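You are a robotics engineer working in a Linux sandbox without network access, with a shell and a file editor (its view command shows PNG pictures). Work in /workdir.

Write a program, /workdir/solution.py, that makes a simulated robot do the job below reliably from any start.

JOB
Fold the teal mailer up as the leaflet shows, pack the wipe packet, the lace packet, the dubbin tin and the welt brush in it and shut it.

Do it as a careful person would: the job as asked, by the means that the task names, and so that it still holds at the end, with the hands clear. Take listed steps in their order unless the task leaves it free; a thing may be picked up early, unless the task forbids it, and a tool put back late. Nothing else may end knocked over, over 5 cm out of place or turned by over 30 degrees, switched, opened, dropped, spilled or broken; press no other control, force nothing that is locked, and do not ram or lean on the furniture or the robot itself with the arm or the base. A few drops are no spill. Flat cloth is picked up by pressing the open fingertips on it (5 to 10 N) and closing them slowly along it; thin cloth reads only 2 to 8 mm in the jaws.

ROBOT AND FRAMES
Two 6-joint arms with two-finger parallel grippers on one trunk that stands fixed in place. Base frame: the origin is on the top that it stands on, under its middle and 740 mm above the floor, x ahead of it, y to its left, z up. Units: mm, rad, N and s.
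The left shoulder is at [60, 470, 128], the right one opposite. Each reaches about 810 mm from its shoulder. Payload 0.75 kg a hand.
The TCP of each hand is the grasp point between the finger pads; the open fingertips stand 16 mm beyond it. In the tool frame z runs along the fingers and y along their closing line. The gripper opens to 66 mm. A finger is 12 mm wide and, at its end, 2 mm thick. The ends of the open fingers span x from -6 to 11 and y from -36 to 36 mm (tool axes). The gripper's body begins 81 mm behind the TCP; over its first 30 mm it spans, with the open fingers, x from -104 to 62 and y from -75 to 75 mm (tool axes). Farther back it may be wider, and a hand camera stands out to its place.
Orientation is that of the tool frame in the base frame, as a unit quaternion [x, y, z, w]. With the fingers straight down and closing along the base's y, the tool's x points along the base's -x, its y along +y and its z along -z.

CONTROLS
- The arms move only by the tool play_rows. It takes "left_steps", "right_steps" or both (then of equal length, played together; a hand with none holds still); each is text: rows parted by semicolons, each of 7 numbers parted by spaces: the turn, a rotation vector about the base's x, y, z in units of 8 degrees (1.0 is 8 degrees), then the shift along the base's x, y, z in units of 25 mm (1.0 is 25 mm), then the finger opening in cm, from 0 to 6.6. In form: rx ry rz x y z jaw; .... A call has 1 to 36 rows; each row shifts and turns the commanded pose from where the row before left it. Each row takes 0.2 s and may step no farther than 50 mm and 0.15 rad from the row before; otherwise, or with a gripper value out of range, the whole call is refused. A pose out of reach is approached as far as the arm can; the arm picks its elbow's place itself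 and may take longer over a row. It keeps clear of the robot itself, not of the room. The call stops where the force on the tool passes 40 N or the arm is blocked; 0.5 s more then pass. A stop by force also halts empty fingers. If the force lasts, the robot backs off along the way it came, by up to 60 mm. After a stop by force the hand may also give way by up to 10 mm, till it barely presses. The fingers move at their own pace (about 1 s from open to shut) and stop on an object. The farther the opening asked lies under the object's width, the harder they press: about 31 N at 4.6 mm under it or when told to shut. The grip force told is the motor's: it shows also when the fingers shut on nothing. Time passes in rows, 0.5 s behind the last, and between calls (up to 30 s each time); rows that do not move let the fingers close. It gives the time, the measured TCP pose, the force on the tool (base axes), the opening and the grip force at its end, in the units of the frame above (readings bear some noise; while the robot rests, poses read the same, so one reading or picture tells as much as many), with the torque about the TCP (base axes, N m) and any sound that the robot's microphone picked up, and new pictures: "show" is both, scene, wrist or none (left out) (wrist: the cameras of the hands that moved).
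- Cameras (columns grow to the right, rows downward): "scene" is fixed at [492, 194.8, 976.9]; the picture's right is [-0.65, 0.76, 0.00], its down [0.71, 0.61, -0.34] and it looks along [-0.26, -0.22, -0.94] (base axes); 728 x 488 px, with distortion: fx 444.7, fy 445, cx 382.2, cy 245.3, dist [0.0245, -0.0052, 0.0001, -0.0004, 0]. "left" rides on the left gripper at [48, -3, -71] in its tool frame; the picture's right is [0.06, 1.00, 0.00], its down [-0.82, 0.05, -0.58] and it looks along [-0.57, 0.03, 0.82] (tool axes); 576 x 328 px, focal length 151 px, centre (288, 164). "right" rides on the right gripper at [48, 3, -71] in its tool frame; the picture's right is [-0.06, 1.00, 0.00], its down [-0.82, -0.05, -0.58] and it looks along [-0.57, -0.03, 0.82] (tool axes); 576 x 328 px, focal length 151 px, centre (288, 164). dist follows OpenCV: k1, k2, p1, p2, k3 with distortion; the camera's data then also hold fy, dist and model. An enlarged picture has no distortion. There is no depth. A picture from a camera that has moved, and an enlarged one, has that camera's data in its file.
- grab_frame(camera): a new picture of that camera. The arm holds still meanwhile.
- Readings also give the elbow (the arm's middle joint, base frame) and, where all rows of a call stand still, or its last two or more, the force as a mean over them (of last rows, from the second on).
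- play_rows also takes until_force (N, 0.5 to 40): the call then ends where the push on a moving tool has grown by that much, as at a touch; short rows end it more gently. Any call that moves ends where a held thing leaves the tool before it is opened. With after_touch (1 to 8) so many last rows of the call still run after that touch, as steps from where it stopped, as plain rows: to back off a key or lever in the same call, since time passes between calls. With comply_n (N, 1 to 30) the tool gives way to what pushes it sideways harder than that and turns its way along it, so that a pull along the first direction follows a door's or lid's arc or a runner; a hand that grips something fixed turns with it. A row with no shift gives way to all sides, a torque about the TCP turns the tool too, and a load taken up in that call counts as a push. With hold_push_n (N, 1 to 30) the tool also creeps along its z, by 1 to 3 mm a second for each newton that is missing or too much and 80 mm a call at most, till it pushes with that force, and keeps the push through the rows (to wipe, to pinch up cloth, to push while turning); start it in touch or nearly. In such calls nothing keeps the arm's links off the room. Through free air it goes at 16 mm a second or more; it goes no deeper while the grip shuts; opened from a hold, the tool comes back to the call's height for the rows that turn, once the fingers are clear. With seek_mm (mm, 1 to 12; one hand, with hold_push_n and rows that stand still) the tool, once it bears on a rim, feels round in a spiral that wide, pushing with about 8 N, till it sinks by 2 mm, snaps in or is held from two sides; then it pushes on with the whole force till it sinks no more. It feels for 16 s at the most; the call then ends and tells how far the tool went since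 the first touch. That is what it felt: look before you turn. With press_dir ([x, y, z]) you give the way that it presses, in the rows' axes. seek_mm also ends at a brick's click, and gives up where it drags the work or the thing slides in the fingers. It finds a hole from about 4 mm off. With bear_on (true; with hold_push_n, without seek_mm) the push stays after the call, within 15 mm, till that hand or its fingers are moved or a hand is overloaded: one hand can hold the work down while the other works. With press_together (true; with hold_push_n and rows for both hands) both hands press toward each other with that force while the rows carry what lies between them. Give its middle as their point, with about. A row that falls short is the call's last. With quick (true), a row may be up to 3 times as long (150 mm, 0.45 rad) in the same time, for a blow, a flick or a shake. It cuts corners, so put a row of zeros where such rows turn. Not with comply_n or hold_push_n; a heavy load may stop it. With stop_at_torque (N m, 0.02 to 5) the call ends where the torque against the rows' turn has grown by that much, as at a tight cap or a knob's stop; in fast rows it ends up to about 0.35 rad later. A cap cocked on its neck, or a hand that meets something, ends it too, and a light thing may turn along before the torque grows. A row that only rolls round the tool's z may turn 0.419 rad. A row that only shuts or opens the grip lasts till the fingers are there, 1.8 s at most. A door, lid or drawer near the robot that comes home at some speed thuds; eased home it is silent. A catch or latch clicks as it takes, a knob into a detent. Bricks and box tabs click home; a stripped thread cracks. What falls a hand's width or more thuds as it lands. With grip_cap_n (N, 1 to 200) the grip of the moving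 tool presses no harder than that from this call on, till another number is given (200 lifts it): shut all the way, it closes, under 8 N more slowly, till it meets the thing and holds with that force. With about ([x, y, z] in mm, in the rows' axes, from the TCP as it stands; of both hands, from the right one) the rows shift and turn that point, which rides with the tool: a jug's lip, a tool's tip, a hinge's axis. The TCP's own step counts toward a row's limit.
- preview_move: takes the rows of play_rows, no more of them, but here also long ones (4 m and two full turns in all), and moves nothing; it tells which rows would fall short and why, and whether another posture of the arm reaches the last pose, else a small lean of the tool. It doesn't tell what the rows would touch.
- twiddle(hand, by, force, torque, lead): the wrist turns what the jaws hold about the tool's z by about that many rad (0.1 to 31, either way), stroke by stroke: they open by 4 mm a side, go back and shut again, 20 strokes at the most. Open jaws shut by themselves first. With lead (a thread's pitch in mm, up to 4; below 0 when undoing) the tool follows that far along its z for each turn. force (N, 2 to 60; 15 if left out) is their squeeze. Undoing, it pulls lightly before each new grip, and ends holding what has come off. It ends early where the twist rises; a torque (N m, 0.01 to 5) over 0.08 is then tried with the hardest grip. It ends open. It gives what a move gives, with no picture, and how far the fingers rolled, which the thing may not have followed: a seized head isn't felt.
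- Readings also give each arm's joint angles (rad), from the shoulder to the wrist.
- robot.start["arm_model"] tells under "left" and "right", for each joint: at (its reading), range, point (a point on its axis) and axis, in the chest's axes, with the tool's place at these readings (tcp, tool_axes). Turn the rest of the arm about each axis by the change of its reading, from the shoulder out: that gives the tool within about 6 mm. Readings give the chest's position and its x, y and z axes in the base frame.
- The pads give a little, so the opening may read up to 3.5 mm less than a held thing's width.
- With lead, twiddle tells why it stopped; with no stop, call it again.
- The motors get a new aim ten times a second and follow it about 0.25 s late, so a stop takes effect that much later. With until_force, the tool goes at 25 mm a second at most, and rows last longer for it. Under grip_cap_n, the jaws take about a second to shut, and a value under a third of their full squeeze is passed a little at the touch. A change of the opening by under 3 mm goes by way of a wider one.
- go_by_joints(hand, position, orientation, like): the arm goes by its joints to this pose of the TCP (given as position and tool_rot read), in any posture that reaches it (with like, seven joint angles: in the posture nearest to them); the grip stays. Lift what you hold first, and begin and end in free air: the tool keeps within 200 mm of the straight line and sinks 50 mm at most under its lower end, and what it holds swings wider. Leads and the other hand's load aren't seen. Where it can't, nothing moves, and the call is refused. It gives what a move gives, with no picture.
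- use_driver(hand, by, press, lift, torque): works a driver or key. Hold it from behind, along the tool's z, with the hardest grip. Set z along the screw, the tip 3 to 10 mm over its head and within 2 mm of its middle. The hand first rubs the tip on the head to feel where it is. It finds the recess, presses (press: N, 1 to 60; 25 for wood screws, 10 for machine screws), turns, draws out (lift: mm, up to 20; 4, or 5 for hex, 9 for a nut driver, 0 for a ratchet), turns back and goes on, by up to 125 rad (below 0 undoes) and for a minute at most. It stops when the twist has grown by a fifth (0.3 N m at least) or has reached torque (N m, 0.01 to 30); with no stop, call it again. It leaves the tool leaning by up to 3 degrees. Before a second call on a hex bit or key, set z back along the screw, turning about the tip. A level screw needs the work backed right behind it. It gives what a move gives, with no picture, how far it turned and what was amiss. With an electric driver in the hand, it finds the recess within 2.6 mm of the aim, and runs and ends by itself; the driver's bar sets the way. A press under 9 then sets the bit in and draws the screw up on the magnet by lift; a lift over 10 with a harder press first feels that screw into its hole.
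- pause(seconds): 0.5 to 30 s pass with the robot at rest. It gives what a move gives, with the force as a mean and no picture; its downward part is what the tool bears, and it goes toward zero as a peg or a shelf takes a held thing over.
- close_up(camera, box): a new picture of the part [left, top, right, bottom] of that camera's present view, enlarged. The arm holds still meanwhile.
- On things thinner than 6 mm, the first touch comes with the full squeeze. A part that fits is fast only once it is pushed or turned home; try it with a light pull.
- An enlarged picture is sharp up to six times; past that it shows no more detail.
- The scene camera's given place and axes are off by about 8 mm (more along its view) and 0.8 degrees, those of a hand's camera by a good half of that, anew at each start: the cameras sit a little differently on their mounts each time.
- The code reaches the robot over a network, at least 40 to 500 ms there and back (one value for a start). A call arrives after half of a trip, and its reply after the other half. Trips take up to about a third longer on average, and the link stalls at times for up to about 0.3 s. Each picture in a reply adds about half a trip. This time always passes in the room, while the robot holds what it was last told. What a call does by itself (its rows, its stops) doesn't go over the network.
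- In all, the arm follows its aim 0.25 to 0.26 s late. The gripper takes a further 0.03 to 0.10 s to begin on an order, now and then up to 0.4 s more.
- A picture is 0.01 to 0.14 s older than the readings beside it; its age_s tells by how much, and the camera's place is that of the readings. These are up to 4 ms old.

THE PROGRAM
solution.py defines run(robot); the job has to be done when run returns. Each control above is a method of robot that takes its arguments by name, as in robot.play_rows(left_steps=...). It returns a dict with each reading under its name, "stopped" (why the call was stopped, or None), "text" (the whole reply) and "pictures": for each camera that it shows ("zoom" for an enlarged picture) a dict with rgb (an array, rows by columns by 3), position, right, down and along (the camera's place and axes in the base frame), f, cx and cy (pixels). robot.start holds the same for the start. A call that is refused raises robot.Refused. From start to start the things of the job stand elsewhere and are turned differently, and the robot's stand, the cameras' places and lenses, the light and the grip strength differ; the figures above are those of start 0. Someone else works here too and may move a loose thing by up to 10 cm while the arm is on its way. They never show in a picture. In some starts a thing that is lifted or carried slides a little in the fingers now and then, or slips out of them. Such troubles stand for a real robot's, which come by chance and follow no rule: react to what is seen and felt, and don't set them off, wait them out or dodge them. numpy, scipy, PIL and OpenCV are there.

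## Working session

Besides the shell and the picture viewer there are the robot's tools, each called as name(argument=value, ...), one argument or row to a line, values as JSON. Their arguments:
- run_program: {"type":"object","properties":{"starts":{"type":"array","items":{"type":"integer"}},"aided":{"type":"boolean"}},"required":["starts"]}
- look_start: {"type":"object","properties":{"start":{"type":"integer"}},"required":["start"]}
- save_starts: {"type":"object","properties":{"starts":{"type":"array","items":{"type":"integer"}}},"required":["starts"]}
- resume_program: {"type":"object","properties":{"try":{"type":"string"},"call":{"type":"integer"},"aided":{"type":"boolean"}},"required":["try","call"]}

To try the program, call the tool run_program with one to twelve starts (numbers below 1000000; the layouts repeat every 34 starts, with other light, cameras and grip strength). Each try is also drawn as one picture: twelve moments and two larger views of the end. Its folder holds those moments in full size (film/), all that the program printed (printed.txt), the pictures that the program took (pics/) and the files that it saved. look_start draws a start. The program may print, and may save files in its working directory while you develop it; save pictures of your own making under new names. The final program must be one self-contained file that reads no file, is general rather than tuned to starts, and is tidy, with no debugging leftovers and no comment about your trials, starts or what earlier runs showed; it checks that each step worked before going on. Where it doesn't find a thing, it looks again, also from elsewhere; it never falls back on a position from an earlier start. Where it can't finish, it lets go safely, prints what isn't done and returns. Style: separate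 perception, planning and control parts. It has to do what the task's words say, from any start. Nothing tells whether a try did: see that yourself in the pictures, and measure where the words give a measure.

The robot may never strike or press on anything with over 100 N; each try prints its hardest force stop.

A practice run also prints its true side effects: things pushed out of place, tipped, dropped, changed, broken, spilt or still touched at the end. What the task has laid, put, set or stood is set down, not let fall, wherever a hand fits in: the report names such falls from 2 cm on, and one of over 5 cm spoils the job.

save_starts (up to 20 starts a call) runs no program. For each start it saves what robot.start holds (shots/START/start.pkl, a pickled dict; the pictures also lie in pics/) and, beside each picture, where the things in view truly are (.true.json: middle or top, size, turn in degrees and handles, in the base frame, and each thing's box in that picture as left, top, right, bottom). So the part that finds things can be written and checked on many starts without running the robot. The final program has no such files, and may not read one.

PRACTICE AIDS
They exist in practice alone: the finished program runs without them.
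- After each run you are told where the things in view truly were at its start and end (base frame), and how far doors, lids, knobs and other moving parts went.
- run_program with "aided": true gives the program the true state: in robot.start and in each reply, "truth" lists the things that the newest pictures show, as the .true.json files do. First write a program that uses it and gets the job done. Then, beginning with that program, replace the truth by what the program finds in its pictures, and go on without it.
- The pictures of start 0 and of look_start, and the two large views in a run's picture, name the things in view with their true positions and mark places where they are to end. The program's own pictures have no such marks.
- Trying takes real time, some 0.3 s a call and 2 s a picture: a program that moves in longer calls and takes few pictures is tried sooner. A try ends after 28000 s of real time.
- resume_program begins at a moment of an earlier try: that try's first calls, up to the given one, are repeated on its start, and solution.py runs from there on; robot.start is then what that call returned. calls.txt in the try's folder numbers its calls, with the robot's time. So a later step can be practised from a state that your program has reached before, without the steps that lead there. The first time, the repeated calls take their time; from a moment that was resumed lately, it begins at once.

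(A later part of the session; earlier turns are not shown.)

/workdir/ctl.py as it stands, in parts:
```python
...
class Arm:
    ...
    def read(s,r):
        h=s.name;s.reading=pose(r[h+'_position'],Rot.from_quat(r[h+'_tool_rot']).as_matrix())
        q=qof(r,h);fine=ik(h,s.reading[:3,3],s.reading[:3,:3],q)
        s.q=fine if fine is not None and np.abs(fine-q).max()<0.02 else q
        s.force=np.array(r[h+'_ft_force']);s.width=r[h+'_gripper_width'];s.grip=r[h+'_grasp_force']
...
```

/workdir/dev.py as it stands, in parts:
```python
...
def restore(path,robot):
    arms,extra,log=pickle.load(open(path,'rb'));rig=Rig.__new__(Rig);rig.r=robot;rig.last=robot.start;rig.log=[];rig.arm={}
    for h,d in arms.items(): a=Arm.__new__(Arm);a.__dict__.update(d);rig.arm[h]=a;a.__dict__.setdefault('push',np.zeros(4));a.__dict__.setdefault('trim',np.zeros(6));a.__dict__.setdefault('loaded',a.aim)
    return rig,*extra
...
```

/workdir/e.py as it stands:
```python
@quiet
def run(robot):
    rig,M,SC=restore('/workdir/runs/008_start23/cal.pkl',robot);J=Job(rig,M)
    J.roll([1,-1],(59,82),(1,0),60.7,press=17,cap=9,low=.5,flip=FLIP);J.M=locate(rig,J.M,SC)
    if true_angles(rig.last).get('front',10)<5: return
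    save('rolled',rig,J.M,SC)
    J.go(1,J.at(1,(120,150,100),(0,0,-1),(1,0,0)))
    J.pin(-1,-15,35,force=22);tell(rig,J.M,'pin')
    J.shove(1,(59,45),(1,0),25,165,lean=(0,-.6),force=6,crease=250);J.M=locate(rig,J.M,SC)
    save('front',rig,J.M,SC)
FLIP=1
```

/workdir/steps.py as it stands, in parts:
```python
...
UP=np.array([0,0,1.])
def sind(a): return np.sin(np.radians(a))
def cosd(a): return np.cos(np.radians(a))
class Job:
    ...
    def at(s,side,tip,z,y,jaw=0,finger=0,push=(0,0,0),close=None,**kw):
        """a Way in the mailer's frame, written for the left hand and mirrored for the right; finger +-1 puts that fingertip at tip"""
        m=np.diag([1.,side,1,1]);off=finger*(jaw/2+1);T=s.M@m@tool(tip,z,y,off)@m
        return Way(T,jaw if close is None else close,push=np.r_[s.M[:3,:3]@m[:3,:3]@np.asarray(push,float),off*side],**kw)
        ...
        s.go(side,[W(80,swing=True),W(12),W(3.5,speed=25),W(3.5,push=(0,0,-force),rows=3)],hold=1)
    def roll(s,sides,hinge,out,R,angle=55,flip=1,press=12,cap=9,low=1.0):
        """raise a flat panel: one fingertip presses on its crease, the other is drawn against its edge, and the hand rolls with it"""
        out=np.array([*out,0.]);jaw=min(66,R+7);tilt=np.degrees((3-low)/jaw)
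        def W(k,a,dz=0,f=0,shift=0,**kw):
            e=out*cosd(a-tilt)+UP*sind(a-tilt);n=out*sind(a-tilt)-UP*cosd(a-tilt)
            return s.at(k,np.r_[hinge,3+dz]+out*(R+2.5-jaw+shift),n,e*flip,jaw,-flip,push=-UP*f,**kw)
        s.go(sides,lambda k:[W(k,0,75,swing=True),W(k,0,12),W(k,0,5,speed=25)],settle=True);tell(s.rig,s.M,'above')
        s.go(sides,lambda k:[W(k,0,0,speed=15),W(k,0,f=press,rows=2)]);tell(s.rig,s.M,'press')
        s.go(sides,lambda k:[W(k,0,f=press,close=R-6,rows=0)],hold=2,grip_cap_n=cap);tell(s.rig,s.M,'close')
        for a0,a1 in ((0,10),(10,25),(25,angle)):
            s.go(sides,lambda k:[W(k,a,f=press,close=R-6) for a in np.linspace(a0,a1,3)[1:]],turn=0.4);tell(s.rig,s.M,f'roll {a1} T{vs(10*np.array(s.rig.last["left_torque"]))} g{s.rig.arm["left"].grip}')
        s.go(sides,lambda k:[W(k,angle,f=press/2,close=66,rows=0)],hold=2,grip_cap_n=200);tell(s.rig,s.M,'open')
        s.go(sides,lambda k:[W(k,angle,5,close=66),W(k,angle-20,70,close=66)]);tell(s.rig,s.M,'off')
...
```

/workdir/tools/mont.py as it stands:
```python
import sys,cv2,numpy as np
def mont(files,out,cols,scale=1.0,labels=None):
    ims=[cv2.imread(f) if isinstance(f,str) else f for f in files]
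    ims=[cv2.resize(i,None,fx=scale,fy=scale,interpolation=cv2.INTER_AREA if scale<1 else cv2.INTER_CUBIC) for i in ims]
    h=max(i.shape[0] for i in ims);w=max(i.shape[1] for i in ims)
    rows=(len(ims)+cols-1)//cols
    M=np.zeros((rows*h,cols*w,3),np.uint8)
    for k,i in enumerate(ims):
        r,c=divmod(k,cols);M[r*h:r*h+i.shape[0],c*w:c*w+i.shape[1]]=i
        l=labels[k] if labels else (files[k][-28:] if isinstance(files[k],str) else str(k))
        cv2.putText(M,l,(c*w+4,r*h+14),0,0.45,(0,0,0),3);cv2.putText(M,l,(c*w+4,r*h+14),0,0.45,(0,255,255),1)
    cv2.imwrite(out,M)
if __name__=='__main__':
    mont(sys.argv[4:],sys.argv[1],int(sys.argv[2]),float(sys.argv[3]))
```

```bash
cd /workdir && python3 - <<'EOF'
s=open('steps.py').read()
s=s.replace("cap=9,low=1.0):","cap=9,low=1.0,lean=0):")
s=s.replace("""            return s.at(k,np.r_[hinge,3+dz]+out*(R+2.5-jaw+shift),n,e*flip""","""            return s.at(k,np.r_[hinge,3+dz]+out*(R+2.5-jaw+shift)-n*5*sind(lean),n*cosd(lean)-np.cross(UP,out)*sind(lean),e*flip""")
open('steps.py','w').write(s)
EOF
sed -i 's/flip=FLIP/lean=20/; s/(59,82)/(59,83)/' e.py;  ./mk runs/008_start23/cal.pkl | cut -c1-110 | sed -n '1p;6p;8,9p;10p;15p'
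```

```text
above t=5 gap 38 low 44 44 mast 258 l q4<1.4 q3,5=0.3,-1.0 r q4<1.4 q3,5=0.3,-0.9 
roll 55 T(0.0 0.0 0.0) g0 t=13 gap 38 low 16 16 mast 143 l q4<0.7 q3,5=-1.8,1.0 r q4<0.7 q3,5=-1.7,1.0 
off t=16 gap 38 low 16 16 mast 143 l q4<0.7 q3,5=-0.7,-0.1 r q4<0.7 q3,5=-0.7,0.0 
pin t=24 gap 42 low 120 36 mast 163 l q4<1.3 q3,5=-0.1,-0.8 r q4<0.6 q3,5=0.4,0.8 
behind t=28 gap 106 low 8 36 mast 163 l q4<1.8 q3,5=0.7,-1.3 r q4<0.4 q3,5=0.4,0.8 
over t=36 gap 42 low 45 36 mast 163 l q4<0.6 q3,5=0.7,-1.2 r q4<0.4 q3,5=0.4,0.8 
```

resume_program(
  try="008_start23",
  call=9,
  aided=true,
)

```text
start 23: the program ran to its end; ended at 62 s after 13 calls; force stops 0; side effects: none; picture: runs/019_start23/film.png
truly, at the start (base frame, mm): teal mailer middle [228.0, 7.0, 2.0], turned 88.0 degrees; wipe packet middle [173.0, 325.0, 9.0], turned 32.0 degrees; teal mailer inside top [224.0, 7.0, 3.0], turned 88.0 degrees; lace packet middle [69.0, 249.0, 9.0], turned -11.0 degrees; dubbin tin middle [171.0, -372.0, 9.0], turned -29.0 degrees; welt brush middle [247.0, -301.0, 10.0], turned 85.0 degrees; teal mailer left front ear middle [313.0, -117.0, 2.0], turned to -0.0 degrees (shut 90.0, open 0.0); teal mailer right front ear middle [320.0, 125.0, 2.0], turned to -0.0 degrees (shut 90.0, open 0.0); teal mailer left inner wall middle [222.0, -190.0, 2.0], turned to 0.0 degrees (shut 90.0, open 0.0); teal mailer front wall middle [317.0, 4.0, 2.0], turned to 0.0 degrees (shut 90.0, open 0.0); teal mailer left wall top middle [223.0, -156.0, 2.0], turned to 0.0 degrees (shut 90.0, open 0.0); teal mailer left outer wall middle [224.0, -122.0, 2.0], turned to -0.0 degrees (shut 90.0, open 0.0); teal mailer right outer wall middle [232.0, 135.0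, 2.0], turned to -0.0 degrees (shut 90.0, open 0.0); teal mailer right wall top middle [233.0, 169.0, 2.0], turned to 0.0 degrees (shut 90.0, open 0.0); teal mailer right inner wall middle [234.0, 203.0, 2.0], turned to 0.0 degrees (shut 90.0, open 0.0); teal mailer right back ear middle [143.0, 130.0, 2.0], turned to 0.0 degrees (shut 90.0, open 0.0)
truly, at the end (base frame, mm): teal mailer middle [226.0, 6.0, 2.0], turned 89.0 degrees; wipe packet middle [173.0, 325.0, 9.0], turned 32.0 degrees; lace packet middle [69.0, 249.0, 9.0], turned -11.0 degrees; dubbin tin middle [171.0, -372.0, 9.0], turned -29.0 degrees; welt brush middle [247.0, -301.0, 10.0], turned 85.0 degrees; teal mailer left front ear middle [312.0, -117.0, 3.0], turned to 0.0 degrees (shut 90.0, open 0.0); teal mailer right front ear middle [317.0, 126.0, 3.0], turned to 0.0 degrees (shut 90.0, open 0.0); teal mailer left outer wall middle [223.0, -123.0, 2.0], turned to 0.1 degrees (shut 90.0, open 0.0); teal mailer front wall middle [315.0, 4.0, 3.0], turned to 2.1 degrees (shut 90.0, open 0.0); teal mailer right outer wall middle [229.0, 135.0, 2.0], turned to 0.1 degrees (shut 90.0, open 0.0); teal mailer left wall top middle [223.0, -156.0, 2.0], turned to -0.0 degrees (shut 90.0, open 0.0); teal mailer right wall top middle [230.0, 169.0, 2.0], turned to -0.0 degrees (shut 90.0, open 0.0); teal mailer left inner wall middle [222.0, -190.0, 2.0], turned to -0.0 degrees (shut 90.0, open 0.0); teal mailer right inner wall middle [231.0, 203.0, 2.0], turned to -0.0 degrees (shut 90.0, open 0.0); teal mailer left back ear middle [135.0, -113.0, 2.0], turned to 0.0 degrees (shut 90.0, open 0.0); teal mailer right back ear middle [141.0, 129.0, 2.0], turned to 0.0 degrees (shut 90.0, open 0.0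)
truly, parts that move: teal mailer left front ear turns from 90 (shut) to 0 (open) degrees: -0 at the start, -0 to -0 on the way, 0 at the end; teal mailer right front ear turns from 90 (shut) to 0 (open) degrees: -0 at the start, -0 to -0 on the way, 0 at the end; teal mailer left inner wall turns from 90 (shut) to 0 (open) degrees: 0 at the start, 0 to 0 on the way, -0 at the end; teal mailer front wall turns from 90 (shut) to 0 (open) degrees: 0 at the start, 0 to 10.7 on the way, 2.1 at the end; teal mailer left wall top turns from 90 (shut) to 0 (open) degrees: 0 at the start, 0 to 0 on the way, -0 at the end; teal mailer left outer wall turns from 90 (shut) to 0 (open) degrees: -0 at the start, -0 to 0.1 on the way, 0.1 at the end; teal mailer right outer wall turns from 90 (shut) to 0 (open) degrees: -0 at the start, -0 to 0.1 on the way, 0.1 at the end; teal mailer right wall top turns from 90 (shut) to 0 (open) degrees: 0 at the start, 0 to 0 on the way, -0 at the end
```

```bash
cd /workdir && ./lg | sed 's/ e([^)]*)//2' | cut -c1-200
```

```text
runs/019_start23
above #5 l(90.5 82.8 8.3) e(0.2 -0.2 -0.1) F(-1.1 -0.4 -3.0) w66.0 r(91.5 -82.4 10.1) F(-2.7 -4.0 -1.0) w66.3 | (228.0 7.0 2.0) 88.0 0 
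press #6 l(90.2 83.0 4.4) e(-0.2 -0.1 1.0) F(2.5 -6.6 21.1) w65.5 r(91.4 -82.5 4.3) F(1.5 3.8 24.7) w66.2 | (228.0 7.0 2.0) 88.0 0 
close #7 l(88.4 82.9 4.4) e(-1.9 -0.2 1.0) F(2.0 -5.6 21.4) w62.5 r(89.2 -82.3 4.2) F(1.1 4.7 23.3) w61.2 | (228.0 7.0 2.0) 88.0 0 
roll 10 T(0.5 3.1 1.0) g6.4 #8 l(88.3 83.5 9.9) e(-1.4 0.4 0.6) F(3.4 -5.1 12.9) w60.3 r(88.5 -82.9 10.0) F(4.3 8.9 11.6) w59.9 | (228.0 6.0 2.0) 88.0 0 front=11
roll 25 T(-0.1 1.5 1.5) g0.2 #9 l(85.8 85.0 16.0) e(-0.9 1.9 -1.7) F(4.2 -6.1 10.1) w55.5 r(85.0 -85.0 16.1) F(2.4 5.6 11.0) w55.7 | (228.0 7.0 2.0) 88.0 0 front=2
roll 55 T(-1.6 0.7 -0.2) g0.2 #10 l(74.1 84.6 25.8) e(-1.1 1.4 -5.0) F(5.5 -6.6 14.0) w52.3 r(74.1 -84.9 25.6) F(3.5 6.0 15.2) w52.1 | (227.0 6.0 2.0) 88.0 0 front=2
open #11 l(76.8 84.7 31.4) e(1.4 1.6 0.4) F(2.0 -0.2 3.0) w65.2 r(77.9 -84.6 31.3) F(1.8 -1.1 4.4) w65.2 | (227.0 6.0 2.0) 89.0 0 front=2
off #12 l(85.4 84.3 95.0) e(1.5 1.3 2.1) F(1.9 -0.9 -3.4) w66.1 r(85.7 -82.4 94.2) F(-0.0 0.6 -2.6) w66.0 | (226.0 6.0 2.0) 89.0 0 front=2
  located (225.9 5.4) -1.5 279 0.17
```

```bash
cd /workdir && python3 - <<'EOF'
s=open('steps.py').read()
s=s.replace("((0,10),(10,25),(25,angle)):","STEPS:")
s=s.replace("""g{s.rig.arm["left"].grip}')""","""g{s.rig.arm["left"].grip}')
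            if len(STEPS)>4: s.rig.r.close_up(camera='left',box=[188,100,388,214])""")
s+="STEPS=((0,10),(10,25),(25,55))\n"
open('steps.py','w').write(s)
EOF
cat > e.py <<'EOF'
@quiet
def run(robot):
    global STEPS
    STEPS=((0,.1),(0,5),(5,9),(9,12),(12,15),(15,19))
    rig,M,SC=restore('/workdir/runs/008_start23/cal.pkl',robot);J=Job(rig,M)
    J.roll(1,(59,45),(1,0),60.7,angle=19,press=20,cap=11,low=1)
EOF
./mk
```

```text
(no output)
```

resume_program(
  try="008_start23",
  call=9,
  aided=true,
)

```text
start 23: the program ran to its end; ended at 66 s after 19 calls; force stops 0; side effects: none; picture: runs/020_start23/film.png
truly, at the start (base frame, mm): teal mailer middle [228.0, 7.0, 2.0], turned 88.0 degrees; wipe packet middle [173.0, 325.0, 9.0], turned 32.0 degrees; teal mailer inside top [224.0, 7.0, 3.0], turned 88.0 degrees; lace packet middle [69.0, 249.0, 9.0], turned -11.0 degrees; dubbin tin middle [171.0, -372.0, 9.0], turned -29.0 degrees; welt brush middle [247.0, -301.0, 10.0], turned 85.0 degrees; teal mailer left front ear middle [313.0, -117.0, 2.0], turned to -0.0 degrees (shut 90.0, open 0.0); teal mailer right front ear middle [320.0, 125.0, 2.0], turned to -0.0 degrees (shut 90.0, open 0.0); teal mailer left inner wall middle [222.0, -190.0, 2.0], turned to 0.0 degrees (shut 90.0, open 0.0); teal mailer front wall middle [317.0, 4.0, 2.0], turned to 0.0 degrees (shut 90.0, open 0.0); teal mailer left wall top middle [223.0, -156.0, 2.0], turned to 0.0 degrees (shut 90.0, open 0.0); teal mailer left outer wall middle [224.0, -122.0, 2.0], turned to -0.0 degrees (shut 90.0, open 0.0); teal mailer right outer wall middle [232.0, 135.0, 2.0], turned to -0.0 degrees (shut 90.0, open 0.0); teal mailer right wall top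 middle [233.0, 169.0, 2.0], turned to 0.0 degrees (shut 90.0, open 0.0); teal mailer right inner wall middle [234.0, 203.0, 2.0], turned to 0.0 degrees (shut 90.0, open 0.0); teal mailer right back ear middle [143.0, 130.0, 2.0], turned to 0.0 degrees (shut 90.0, open 0.0)
truly, at the end (base frame, mm): teal mailer middle [228.0, 7.0, 2.0], turned 88.0 degrees; wipe packet middle [173.0, 325.0, 9.0], turned 32.0 degrees; teal mailer inside top [224.0, 7.0, 3.0], turned 88.0 degrees; lace packet middle [69.0, 249.0, 9.0], turned -11.0 degrees; dubbin tin middle [171.0, -372.0, 9.0], turned -29.0 degrees; welt brush middle [247.0, -301.0, 10.0], turned 85.0 degrees; teal mailer front wall middle [317.0, 5.0, 2.0], turned to 0.3 degrees (shut 90.0, open 0.0); teal mailer right front ear middle [319.0, 126.0, 2.0], turned to 0.0 degrees (shut 90.0, open 0.0); teal mailer right outer wall middle [231.0, 136.0, 2.0], turned to 0.1 degrees (shut 90.0, open 0.0); teal mailer right wall top middle [232.0, 170.0, 2.0], turned to -0.0 degrees (shut 90.0, open 0.0); teal mailer left front ear middle [313.0, -117.0, 2.0], turned to 0.0 degrees (shut 90.0, open 0.0); teal mailer right inner wall middle [233.0, 203.0, 2.0], turned to -0.0 degrees (shut 90.0, open 0.0); teal mailer back wall middle [138.0, 9.0, 2.0], turned to -0.0 degrees (shut 90.0, open 0.0); teal mailer right back ear middle [143.0, 130.0, 2.0], turned to 0.0 degrees (shut 90.0, open 0.0); teal mailer left outer wall middle [224.0, -122.0, 2.0], turned to 0.0 degrees (shut 90.0, open 0.0); teal mailer left inner wall middle [222.0, -189.0, 2.0], turned to -0.0 degrees (shut 90.0, open 0.0)
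truly, parts that move: teal mailer left front ear turns from 90 (shut) to 0 (open) degrees: -0 at the start, -0 to -0 on the way, 0 at the end; teal mailer right front ear turns from 90 (shut) to 0 (open) degrees: -0 at the start, -0 to -0 on the way, 0 at the end; teal mailer left inner wall turns from 90 (shut) to 0 (open) degrees: 0 at the start, 0 to 0 on the way, -0 at the end; teal mailer front wall turns from 90 (shut) to 0 (open) degrees: 0 at the start, 0 to 5.2 on the way, 0.3 at the end; teal mailer left wall top turns from 90 (shut) to 0 (open) degrees: 0 at the start, 0 to 0 on the way, -0 at the end; teal mailer left outer wall turns from 90 (shut) to 0 (open) degrees: -0 at the start, -0 to -0 on the way, 0 at the end; teal mailer right outer wall turns from 90 (shut) to 0 (open) degrees: -0 at the start, -0 to 0.1 on the way, 0.1 at the end; teal mailer right wall top turns from 90 (shut) to 0 (open) degrees: 0 at the start, 0 to 0 on the way, -0 at the end
```

```bash
cd /workdir && ./lg | sed 's/ r(.*w[0-9.]* |/ |/' | cut -c1-170; python3 tools/mont.py view/m.png 2 1.2 $(ls -d runs/* | tail -1)/pics/*zoom.png
```

```text
runs/020_start23
above #3 l(90.7 45.0 7.1) e(0.6 -0.1 0.2) F(1.7 -3.1 0.2) w66.0 | (228.0 7.0 2.0) 88.0 0 
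press #4 l(88.8 44.5 1.8) e(-1.4 -0.6 -0.2) F(1.9 -2.5 29.0) w66.0 | (228.0 7.0 2.0) 88.0 0 
close #5 l(87.9 44.5 1.4) e(-2.3 -0.6 -0.5) F(-0.7 0.1 26.5) w64.1 | (228.0 7.0 2.0) 88.0 0 
roll 0.1 T(1.1 9.5 -0.3) g10.3 #6 l(87.9 44.5 1.4) e(-2.3 -0.6 -0.6) F(-0.0 -2.1 26.5) w64.0 | (228.0 7.0 2.0) 88.0 0 
roll 5 T(0.7 8.1 0.0) g10.0 #8 l(88.0 44.6 4.2) e(-2.2 -0.5 -0.7) F(0.8 -3.1 19.5) w63.6 | (228.0 7.0 2.0) 88.0 0 front=5
roll 9 T(-0.2 6.4 0.5) g0.1 #10 l(84.9 44.3 6.0) e(-4.9 -0.7 -1.3) F(1.7 -4.4 18.2) w57.9 | (228.0 7.0 2.0) 88.0 0 
roll 12 T(-0.8 5.3 -0.3) g0.0 #12 l(83.1 44.4 7.5) e(-6.4 -0.6 -1.6) F(-0.4 -0.7 17.4) w54.9 | (228.0 7.0 2.0) 88.0 0 
roll 15 T(0.7 5.4 0.1) g0.0 #14 l(82.9 44.5 8.7) e(-6.2 -0.5 -2.0) F(1.5 -3.8 19.1) w54.5 | (228.0 7.0 2.0) 88.0 0 
roll 19 T(0.4 4.5 0.1) g0.0 #16 l(82.4 44.4 10.5) e(-6.0 -0.5 -2.5) F(0.8 -2.0 17.2) w54.8 | (228.0 7.0 2.0) 88.0 0 
open #18 l(86.8 44.9 12.6) e(-1.8 -0.0 -0.4) F(-1.1 2.5 3.4) w65.7 | (228.0 7.0 2.0) 88.0 0 
off #19 l(90.1 46.5 70.5) e(-0.1 1.5 -0.9) F(-2.7 4.6 -0.8) w65.9 | (228.0 7.0 2.0) 88.0 0 
```

View /workdir/view/m.png

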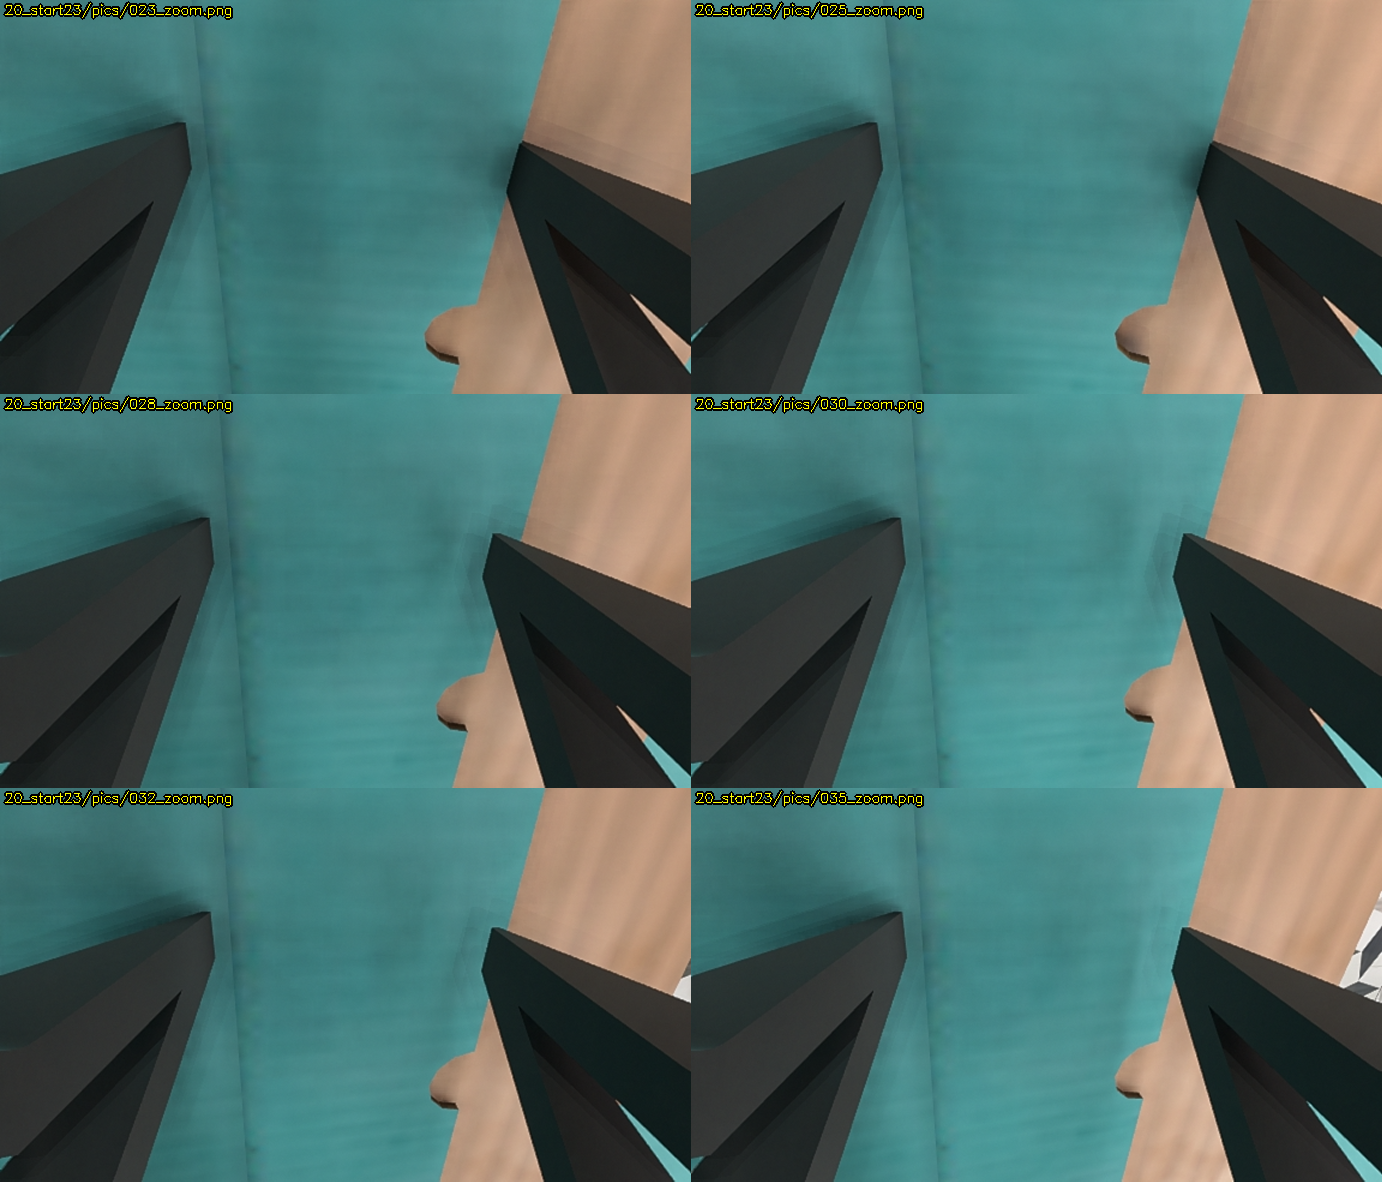

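```bash
cd /workdir && wc -l *.py tools/*.py && cat mk lg
```

```text
    2 build.py
  155 ctl.py
   47 dev.py
    6 e.py
   37 kin.py
   50 lib0.py
  133 model.py
  427 solution.py
   44 steps.py
   68 tools/dry.py
   31 tools/fric.py
   14 tools/mont.py
   16 tools/rect.py
   16 tools/sag.py
   11 tools/stiff.py
    8 tools/stiff2.py
    8 tools/stiff3.py
   28 tools/t1.py
   38 tools/t2.py
   33 tools/t3.py
   19 tools/t4.py
 1191 total
#!/bin/sh
cd /workdir && python3 build.py kin.py model.py ctl.py steps.py dev.py e.py && [ -n "$1" ] && python3 tools/dry.py $1
#!/bin/sh
cd /workdir; d=$(ls -d runs/* | tail -1); echo $d; cat $d/log.txt
```

```bash
cd /workdir && cat kin.py ctl.py
```

```text
import numpy as np
from scipy.spatial.transform import Rotation as Rot
SIDE={'left':1.0,'right':-1.0}
def rx(a): c,s=np.cos(a),np.sin(a); return np.array([[1,0,0],[0,c,-s],[0,s,c]])
def ry(a): c,s=np.cos(a),np.sin(a); return np.array([[c,0,s],[0,1,0],[-s,0,c]])
def rz(a): c,s=np.cos(a),np.sin(a); return np.array([[c,-s,0],[s,c,0],[0,0,1]])
UPPER,FORE,HAND,BEND=305.85,300.0,199.7,1.3748
FLANGE=np.array([[0,0,1.],[0,1,0],[-1,0,0]])
QLO=np.array([-3.054,-1.815,0.035,-3.054,-1.832,-3.054]);QHI=np.array([3.054,1.221,3.106,3.054,2.199,3.054])
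def chain(h,q):
    m=-SIDE[h]
    sh=np.array([60,470*SIDE[h],128.])
    R0=rz(m*q[0]); el=sh+R0@ry(q[1]-BEND)[:,0]*UPPER
    R2=R0@ry(q[1]+q[2]-np.pi/2); wr=el+R2[:,0]*FORE
    R3=R2@rx(m*q[3]); R4=R3@ry(q[4]); R=R4@rx(m*q[5])@FLANGE
    pts=np.array([sh,sh,el,wr,wr,wr]); ax=np.array([[0,0,m],R0[:,1],R0[:,1],m*R2[:,0],R3[:,1],m*R4[:,0]])
    return wr+R[:,2]*HAND,R,pts,ax
def fk(h,q): return chain(h,q)[:2]
def jac(h,q):
    p,R,pts,ax=chain(h,q); return np.r_[np.cross(ax,p-pts).T,ax.T]
def ik(h,p,R,near):
    m=-SIDE[h]
    w=p-R[:,2]*HAND-np.array([60,470*SIDE[h],128.])
    d=np.linalg.norm(w)
    if d>UPPER+FORE-0.5: return None
    q0=m*np.arctan2(w[1],w[0]); e=np.arctan2(w[2],np.hypot(w[0],w[1]))
    a=np.arccos((UPPER**2+d*d-FORE**2)/(2*UPPER*d)); b=np.arccos((FORE**2+d*d-UPPER**2)/(2*FORE*d))
    q1=BEND-(e+a); q2=np.pi/2-q1-(e-b)
    W=(rz(m*q0)@ry(q1+q2-np.pi/2)).T@R@FLANGE.T
    best=None
    for s in (1,-1):
        q4=s*np.arccos(np.clip(W[0,0],-1,1)); q3=np.arctan2(s*W[1,0],-s*W[2,0]); q5=np.arctan2(s*W[0,1],s*W[0,2])
        q=np.array([q0,q1,q2,m*q3,q4,m*q5])
        q[[3,5]]+=2*np.pi*np.round((near-q)[[3,5]]/(2*np.pi))
        if best is None or np.abs(q-near).sum()<np.abs(best-near).sum(): best=q
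    return best
def qof(r,h): return np.delete(np.array(r[h+'_joint angles'],float),2)
HANDS=('left','right')
TIP=16.0
PLAY=np.array([3.5,10.5,8.5,4,4.5,3])/1000
STIFF=np.array([45,265,227,25,70,10.])
EASY=np.array([.9,.3,1.2,0,1.6,0])
class Stuck(Exception): pass
def unit(v):
    v=np.asarray(v,float); return v/np.linalg.norm(v)
def frame(z,y):
    z=unit(z); y=np.asarray(y,float); y=unit(y-z*(y@z)); return np.c_[np.cross(y,z),y,z]
def inv(T): return pose(-T[:3,:3].T@T[:3,3],T[:3,:3].T)
def rotvec(R): return Rot.from_matrix(R).as_rotvec()
def blend(A,B,t): return pose(A[:3,3]+(B[:3,3]-A[:3,3])*t,Rot.from_rotvec(rotvec(B[:3,:3]@A[:3,:3].T)*t).as_matrix()@A[:3,:3])
CAL_SIGMA=np.array([.008,.01,.01,.03,.03,.03, 2,2,2,.01,.01,.01, 4,4,5,.008,.008,.008])
class Arm:
    def __init__(s,name,reply):
        s.name=name;s.cal=np.zeros(18);s.trim=np.zeros(6);s.lead=np.zeros(6)
        s.read(reply);s.resync();s.jaw=min(s.width,66)
        s.mount=inv(s.reading)@View(reply['pictures'][name]).T
    def read(s,r):
        h=s.name;s.reading=pose(r[h+'_position'],Rot.from_quat(r[h+'_tool_rot']).as_matrix())
        q=qof(r,h);fine=ik(h,s.reading[:3,3],s.reading[:3,:3],q)
        s.q=fine if fine is not None and np.abs(fine-q).max()<0.02 else q
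        s.force=np.array(r[h+'_ft_force']);s.width=r[h+'_gripper_width'];s.grip=r[h+'_grasp_force']
    def base(s,cal):
        sh=pose([60,470*SIDE[s.name],0],np.eye(3));return sh@twist(cal[6:12])@inv(sh)
    def true(s,q=None,cal=None):
        cal=s.cal if cal is None else cal
        return s.base(cal)@pose(*fk(s.name,(s.q if q is None else q)+cal[:6]))
    def camera(s,q=None,cal=None):
        cal=s.cal if cal is None else cal
        return s.true(q,cal)@s.mount@twist(cal[12:])
    def joints(s,T,near):
        T=inv(s.base(s.cal))@T;q=ik(s.name,T[:3,3],T[:3,:3],near)
        return None if q is None else q-s.cal[:6]
    def tip(s): return put(s.true(),np.array([0,0,TIP]))
    def miss(s):
        tips=np.array([[0,s.jaw/2,TIP],[0,-s.jaw/2,TIP]]);return np.linalg.norm(put(s.true(),tips)-put(s.goal,tips),axis=1).max()
    def resync(s):
        s.cmd=s.reading.copy();s.aim=s.q.copy();s.sent=s.q.copy();s.loaded=s.q.copy();s.goal=s.true();s.lead=np.zeros(6);s.push=np.zeros(4)
    def reach(s,T,near):
        q=s.joints(T,near)
        if q is None or (q<QLO+0.02).any() or (q>QHI-0.02).any(): raise Stuck(f'the {s.name} hand cannot reach {np.round(T[:3,3])} {q}')
        return q
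    def path(s,T0,q0,T,swing):
        """joint angles along the straight line to T or, with swing, straight through the joints"""
        if swing:
            q=s.reach(T,EASY);return lambda t:q0+(q-q0)*t
        qs=[q0]
        for t in np.arange(1,9)/8: qs.append(s.reach(blend(T0,T,t),qs[-1]))
        return lambda t:s.reach(blend(T0,T,t),qs[int(round(t*8))])
    def row(s,q,push,jaw):
        """the row that takes the soft joints to q while the fingertips exert the force push"""
        p,R,pts,ax=chain(s.name,q)
        loaded=q+np.cross(ax,p+R[:,2]*TIP+R[:,1]*push[3]-pts)@push[:3]/1000/STIFF
        reach=lambda c:-np.cross(ax,c)[:,2]
        sag=reach(pts[3]-pts)*[0,22,27,0,0,0]/1e6+reach(pts[2]-pts)*[0,28,0,0,0,0]/1e6+reach(R[:,2])*[0,3,4,9,2,0]/1e3
        s.lead=np.clip(s.lead+(loaded-s.loaded)/0.0015,-1,1);s.sent=loaded-sag+s.trim+s.lead*PLAY;C=pose(*fk(s.name,s.sent))
        step=np.r_[np.degrees(rotvec(C[:3,:3]@s.cmd[:3,:3].T))/8,(C[:3,3]-s.cmd[:3,3])/25,jaw/10]
        s.cmd,s.jaw,s.goal,s.aim,s.loaded,s.push=C,jaw,s.true(q),q,loaded,push
        return ' '.join('%.4f'%v for v in step)
class Rig:
    def __init__(s,robot):
        s.r=robot;s.last=robot.start;s.arm={h:Arm(h,s.last) for h in HANDS};s.log=[]
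    def took(s,r):
        s.last=r
        for a in s.arm.values(): a.read(r)
        return r
    def anchor(s,h,T,like=None):
        a=s.arm[h];q=a.joints(T,a.q if like is None else like);a.cmd=pose(*fk(h,q));q0=a.q
        s.took(s.r.go_by_joints(hand=h,position=[float(v) for v in a.cmd[:3,3]],orientation=[float(v) for v in Rot.from_matrix(a.cmd[:3,:3]).as_quat()],like=[float(v) for v in np.insert(q,2,0)]))
        a.lead=np.sign(q-q0);a.aim=q;a.loaded=q;a.sent=q;a.goal=T
    def move(s,speed=150,turn=0.65,hold=0,**kw):
        """each hand: a Way or a list of them; the lists are played in step"""
        way={h:kw.pop(h) for h in HANDS if h in kw}
        way={h:w if isinstance(w,list) else [w] for h,w in way.items()}
        at={h:(s.arm[h].goal,s.arm[h].push,s.arm[h].jaw,s.arm[h].aim) for h in way};rows={h:[] for h in way}
        for i in range(max(map(len,way.values()))):
            paths={};n=1
            for h,ws in way.items():
                if ws[min(i,len(ws)-1)].swing: s.arm[h].trim=s.arm[h].trim*0.4
                w=ws[min(i,len(ws)-1)];a=s.arm[h];T0,F0,j0,q0=at[h];T=T0 if w.pose is None else w.pose
                paths[h]=path=a.path(T0,q0,T,w.swing);j=j0 if w.jaw is None else w.jaw
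                P=[pose(*fk(h,path(t))) for t in np.linspace(0,1,9)]
                far=max(np.linalg.norm(A[:3,3]-B[:3,3]) for A,B in zip(P,P[1:]))*8;wide=max(np.linalg.norm(rotvec(A[:3,:3]@B[:3,:3].T)) for A,B in zip(P,P[1:]))*8
                n=max(n,w.rows,int(np.ceil(max(far/(w.speed or speed),wide/turn)/0.2-1e-6)))
                paths[h]=(path,F0,j0,np.asarray(w.push,float),j,w.rows);at[h]=(T,np.asarray(w.push,float),j,path(1))
            for h,(path,F0,j0,F,j,slow) in paths.items():
                rows[h]+=[(path(t),F0+(F-F0)*t,j0+(j-j0)*t if slow else j) for t in np.arange(1,n+1)/n]
        for h in way: rows[h]+=[rows[h][-1]]*hold
        return s.play(rows,**kw)
    def play(s,rows,show='none',**kw):
        n=len(next(iter(rows.values())))
        for i in range(0,n,36):
            args={h+'_steps':';'.join(s.arm[h].row(*r) for r in rs[i:i+36]) for h,rs in rows.items()}
            r=s.took(s.r.play_rows(**args,**kw,show=show if i+36>=n else 'none'))
            short=[k+': '+str(r[k]) for k in r if 'out of reach' in k]
            if r['stopped'] or short:
                print('  !!',r['stopped'],short)
                for a in s.arm.values():
                    if a.name in rows or 'force' in str(r['stopped']): a.resync()
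                return False
        for h in rows:
            a=s.arm[h];s.log.append((h,0,a.q,a.sent,a.lead,a.trim,a.force,r[h+'_torque']))
        return True
    def settle(s,*hands,within=0.7):
        """in free air: work the joints through their friction until the fingertips stand where they should"""
        for _ in range(4):
            off=[s.arm[h] for h in hands if s.arm[h].miss()>within]
            if not off: return
            for a in off:
                e=a.aim-a.q;far=np.abs(e)>0.0007;along=a.lead*np.sign(e)>0.9
                a.trim=a.trim+np.clip(e,-.015,.015)*far*np.where(along,1,.3);a.lead=np.where(far,np.sign(e),a.lead)
            s.play({a.name:[(a.aim,a.push,a.jaw)] for a in off})
class Way:
    def __init__(s,pose=None,jaw=None,speed=None,push=(0,0,0,0),swing=False,rows=0):
        s.pose,s.jaw,s.speed,s.push,s.swing,s.rows=pose,jaw,speed,push,swing,rows
def tool(tip,z,y,finger=0.0):
    """tool pose that puts the point `finger` mm along y from the middle of the fingertips at `tip`"""
    R=frame(z,y);return pose(np.asarray(tip,float)-R@[0,finger,TIP],R)
def solve(res,sigma,x=None,rounds=3):
    x=np.zeros(len(sigma)) if x is None else x
    for it in range(rounds):
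        r=res(x);J=np.array([(res(x+e*1e-2)-r)/1e-2 for e in np.diag(sigma)]).T;dx=np.zeros(len(x))
        for k in range(6):
            w=1/(1+((r+J@dx)/2.5)**2) if k else np.ones(len(r))
            dx=-np.linalg.solve(J.T@(J*w[:,None])+np.eye(len(x)),J.T@(w*r)+x/sigma)
        x=x+dx*sigma
    return x
def planar(x): return pose([x[0],x[1],0],rz(x[2]))
LOOKS=[((0,150),(0,-.3),0),((60,170),(.3,-.9),60),((-60,130),(-.2,-.7),-70),((-40,170),(0,-1.2),-120),((40,130),(.1,-.2),100),((0,170),(0,-1.1),170),((-90,140),(0,-.4),30),((70,140),(.5,-.4),-40)]
def calibrate(rig,M):
    obs=[]
    for (x,y),(dx,dy),roll in LOOKS:
        way={}
        for h,a in rig.arm.items():
            sd=SIDE[h];p=np.array([np.clip(M[0,3],200,300)+x,sd*y+0.5*M[1,3],110])
            way[h]=Way(tool(p,[dx,sd*dy,-1],[0,1,0])@pose([0,0,0],rz(sd*np.radians(roll-40))),66,swing=True)
        try: rig.move(**way,speed=200,turn=0.68,show='wrist')
        except Stuck as e: print(e);continue
        for h,pic in rig.last['pictures'].items():
            a=rig.arm[h];v=View(pic);T=inv(M)@a.true();K=a.mount@twist(a.cal[12:])
            x,i=fit([v],lambda x:([T@twist(x)@K],{}),[12,12,12,.08,.08,.08],reaches=(30,30,25,18,12,8,5,3,2,1.5))
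            print(h,i['n'],round(i['rms'],2),x[:3],np.degrees(x[3:]))
            if i['n']>60: obs.append((h,a.q,T@twist(x)@K,K,np.linalg.inv(np.linalg.cholesky(i['cov']+np.diag([.3,.3,.3,.002,.002,.002])**2))))
    def res(x):
        Mi=inv(M@planar(x[36:]));out=[]
        for h,q,C,K,W in obs:
            D=K@inv(C)@Mi@rig.arm[h].camera(q,x[:18] if h=='left' else x[18:36])@inv(K);out.append(W@np.r_[D[:3,3],rotvec(D[:3,:3])])
        return np.concatenate(out)
    x=solve(res,np.r_[CAL_SIGMA,CAL_SIGMA,10,10,.02])
    print('cal rms',res(x).std(),x[36:]*[1,1,57])
    for h,c in zip(HANDS,(x[:18],x[18:36])):
        a=rig.arm[h];a.cal=c;a.goal=a.true(a.aim);print(h,c/CAL_SIGMA)
    return M@planar(x[36:])
```

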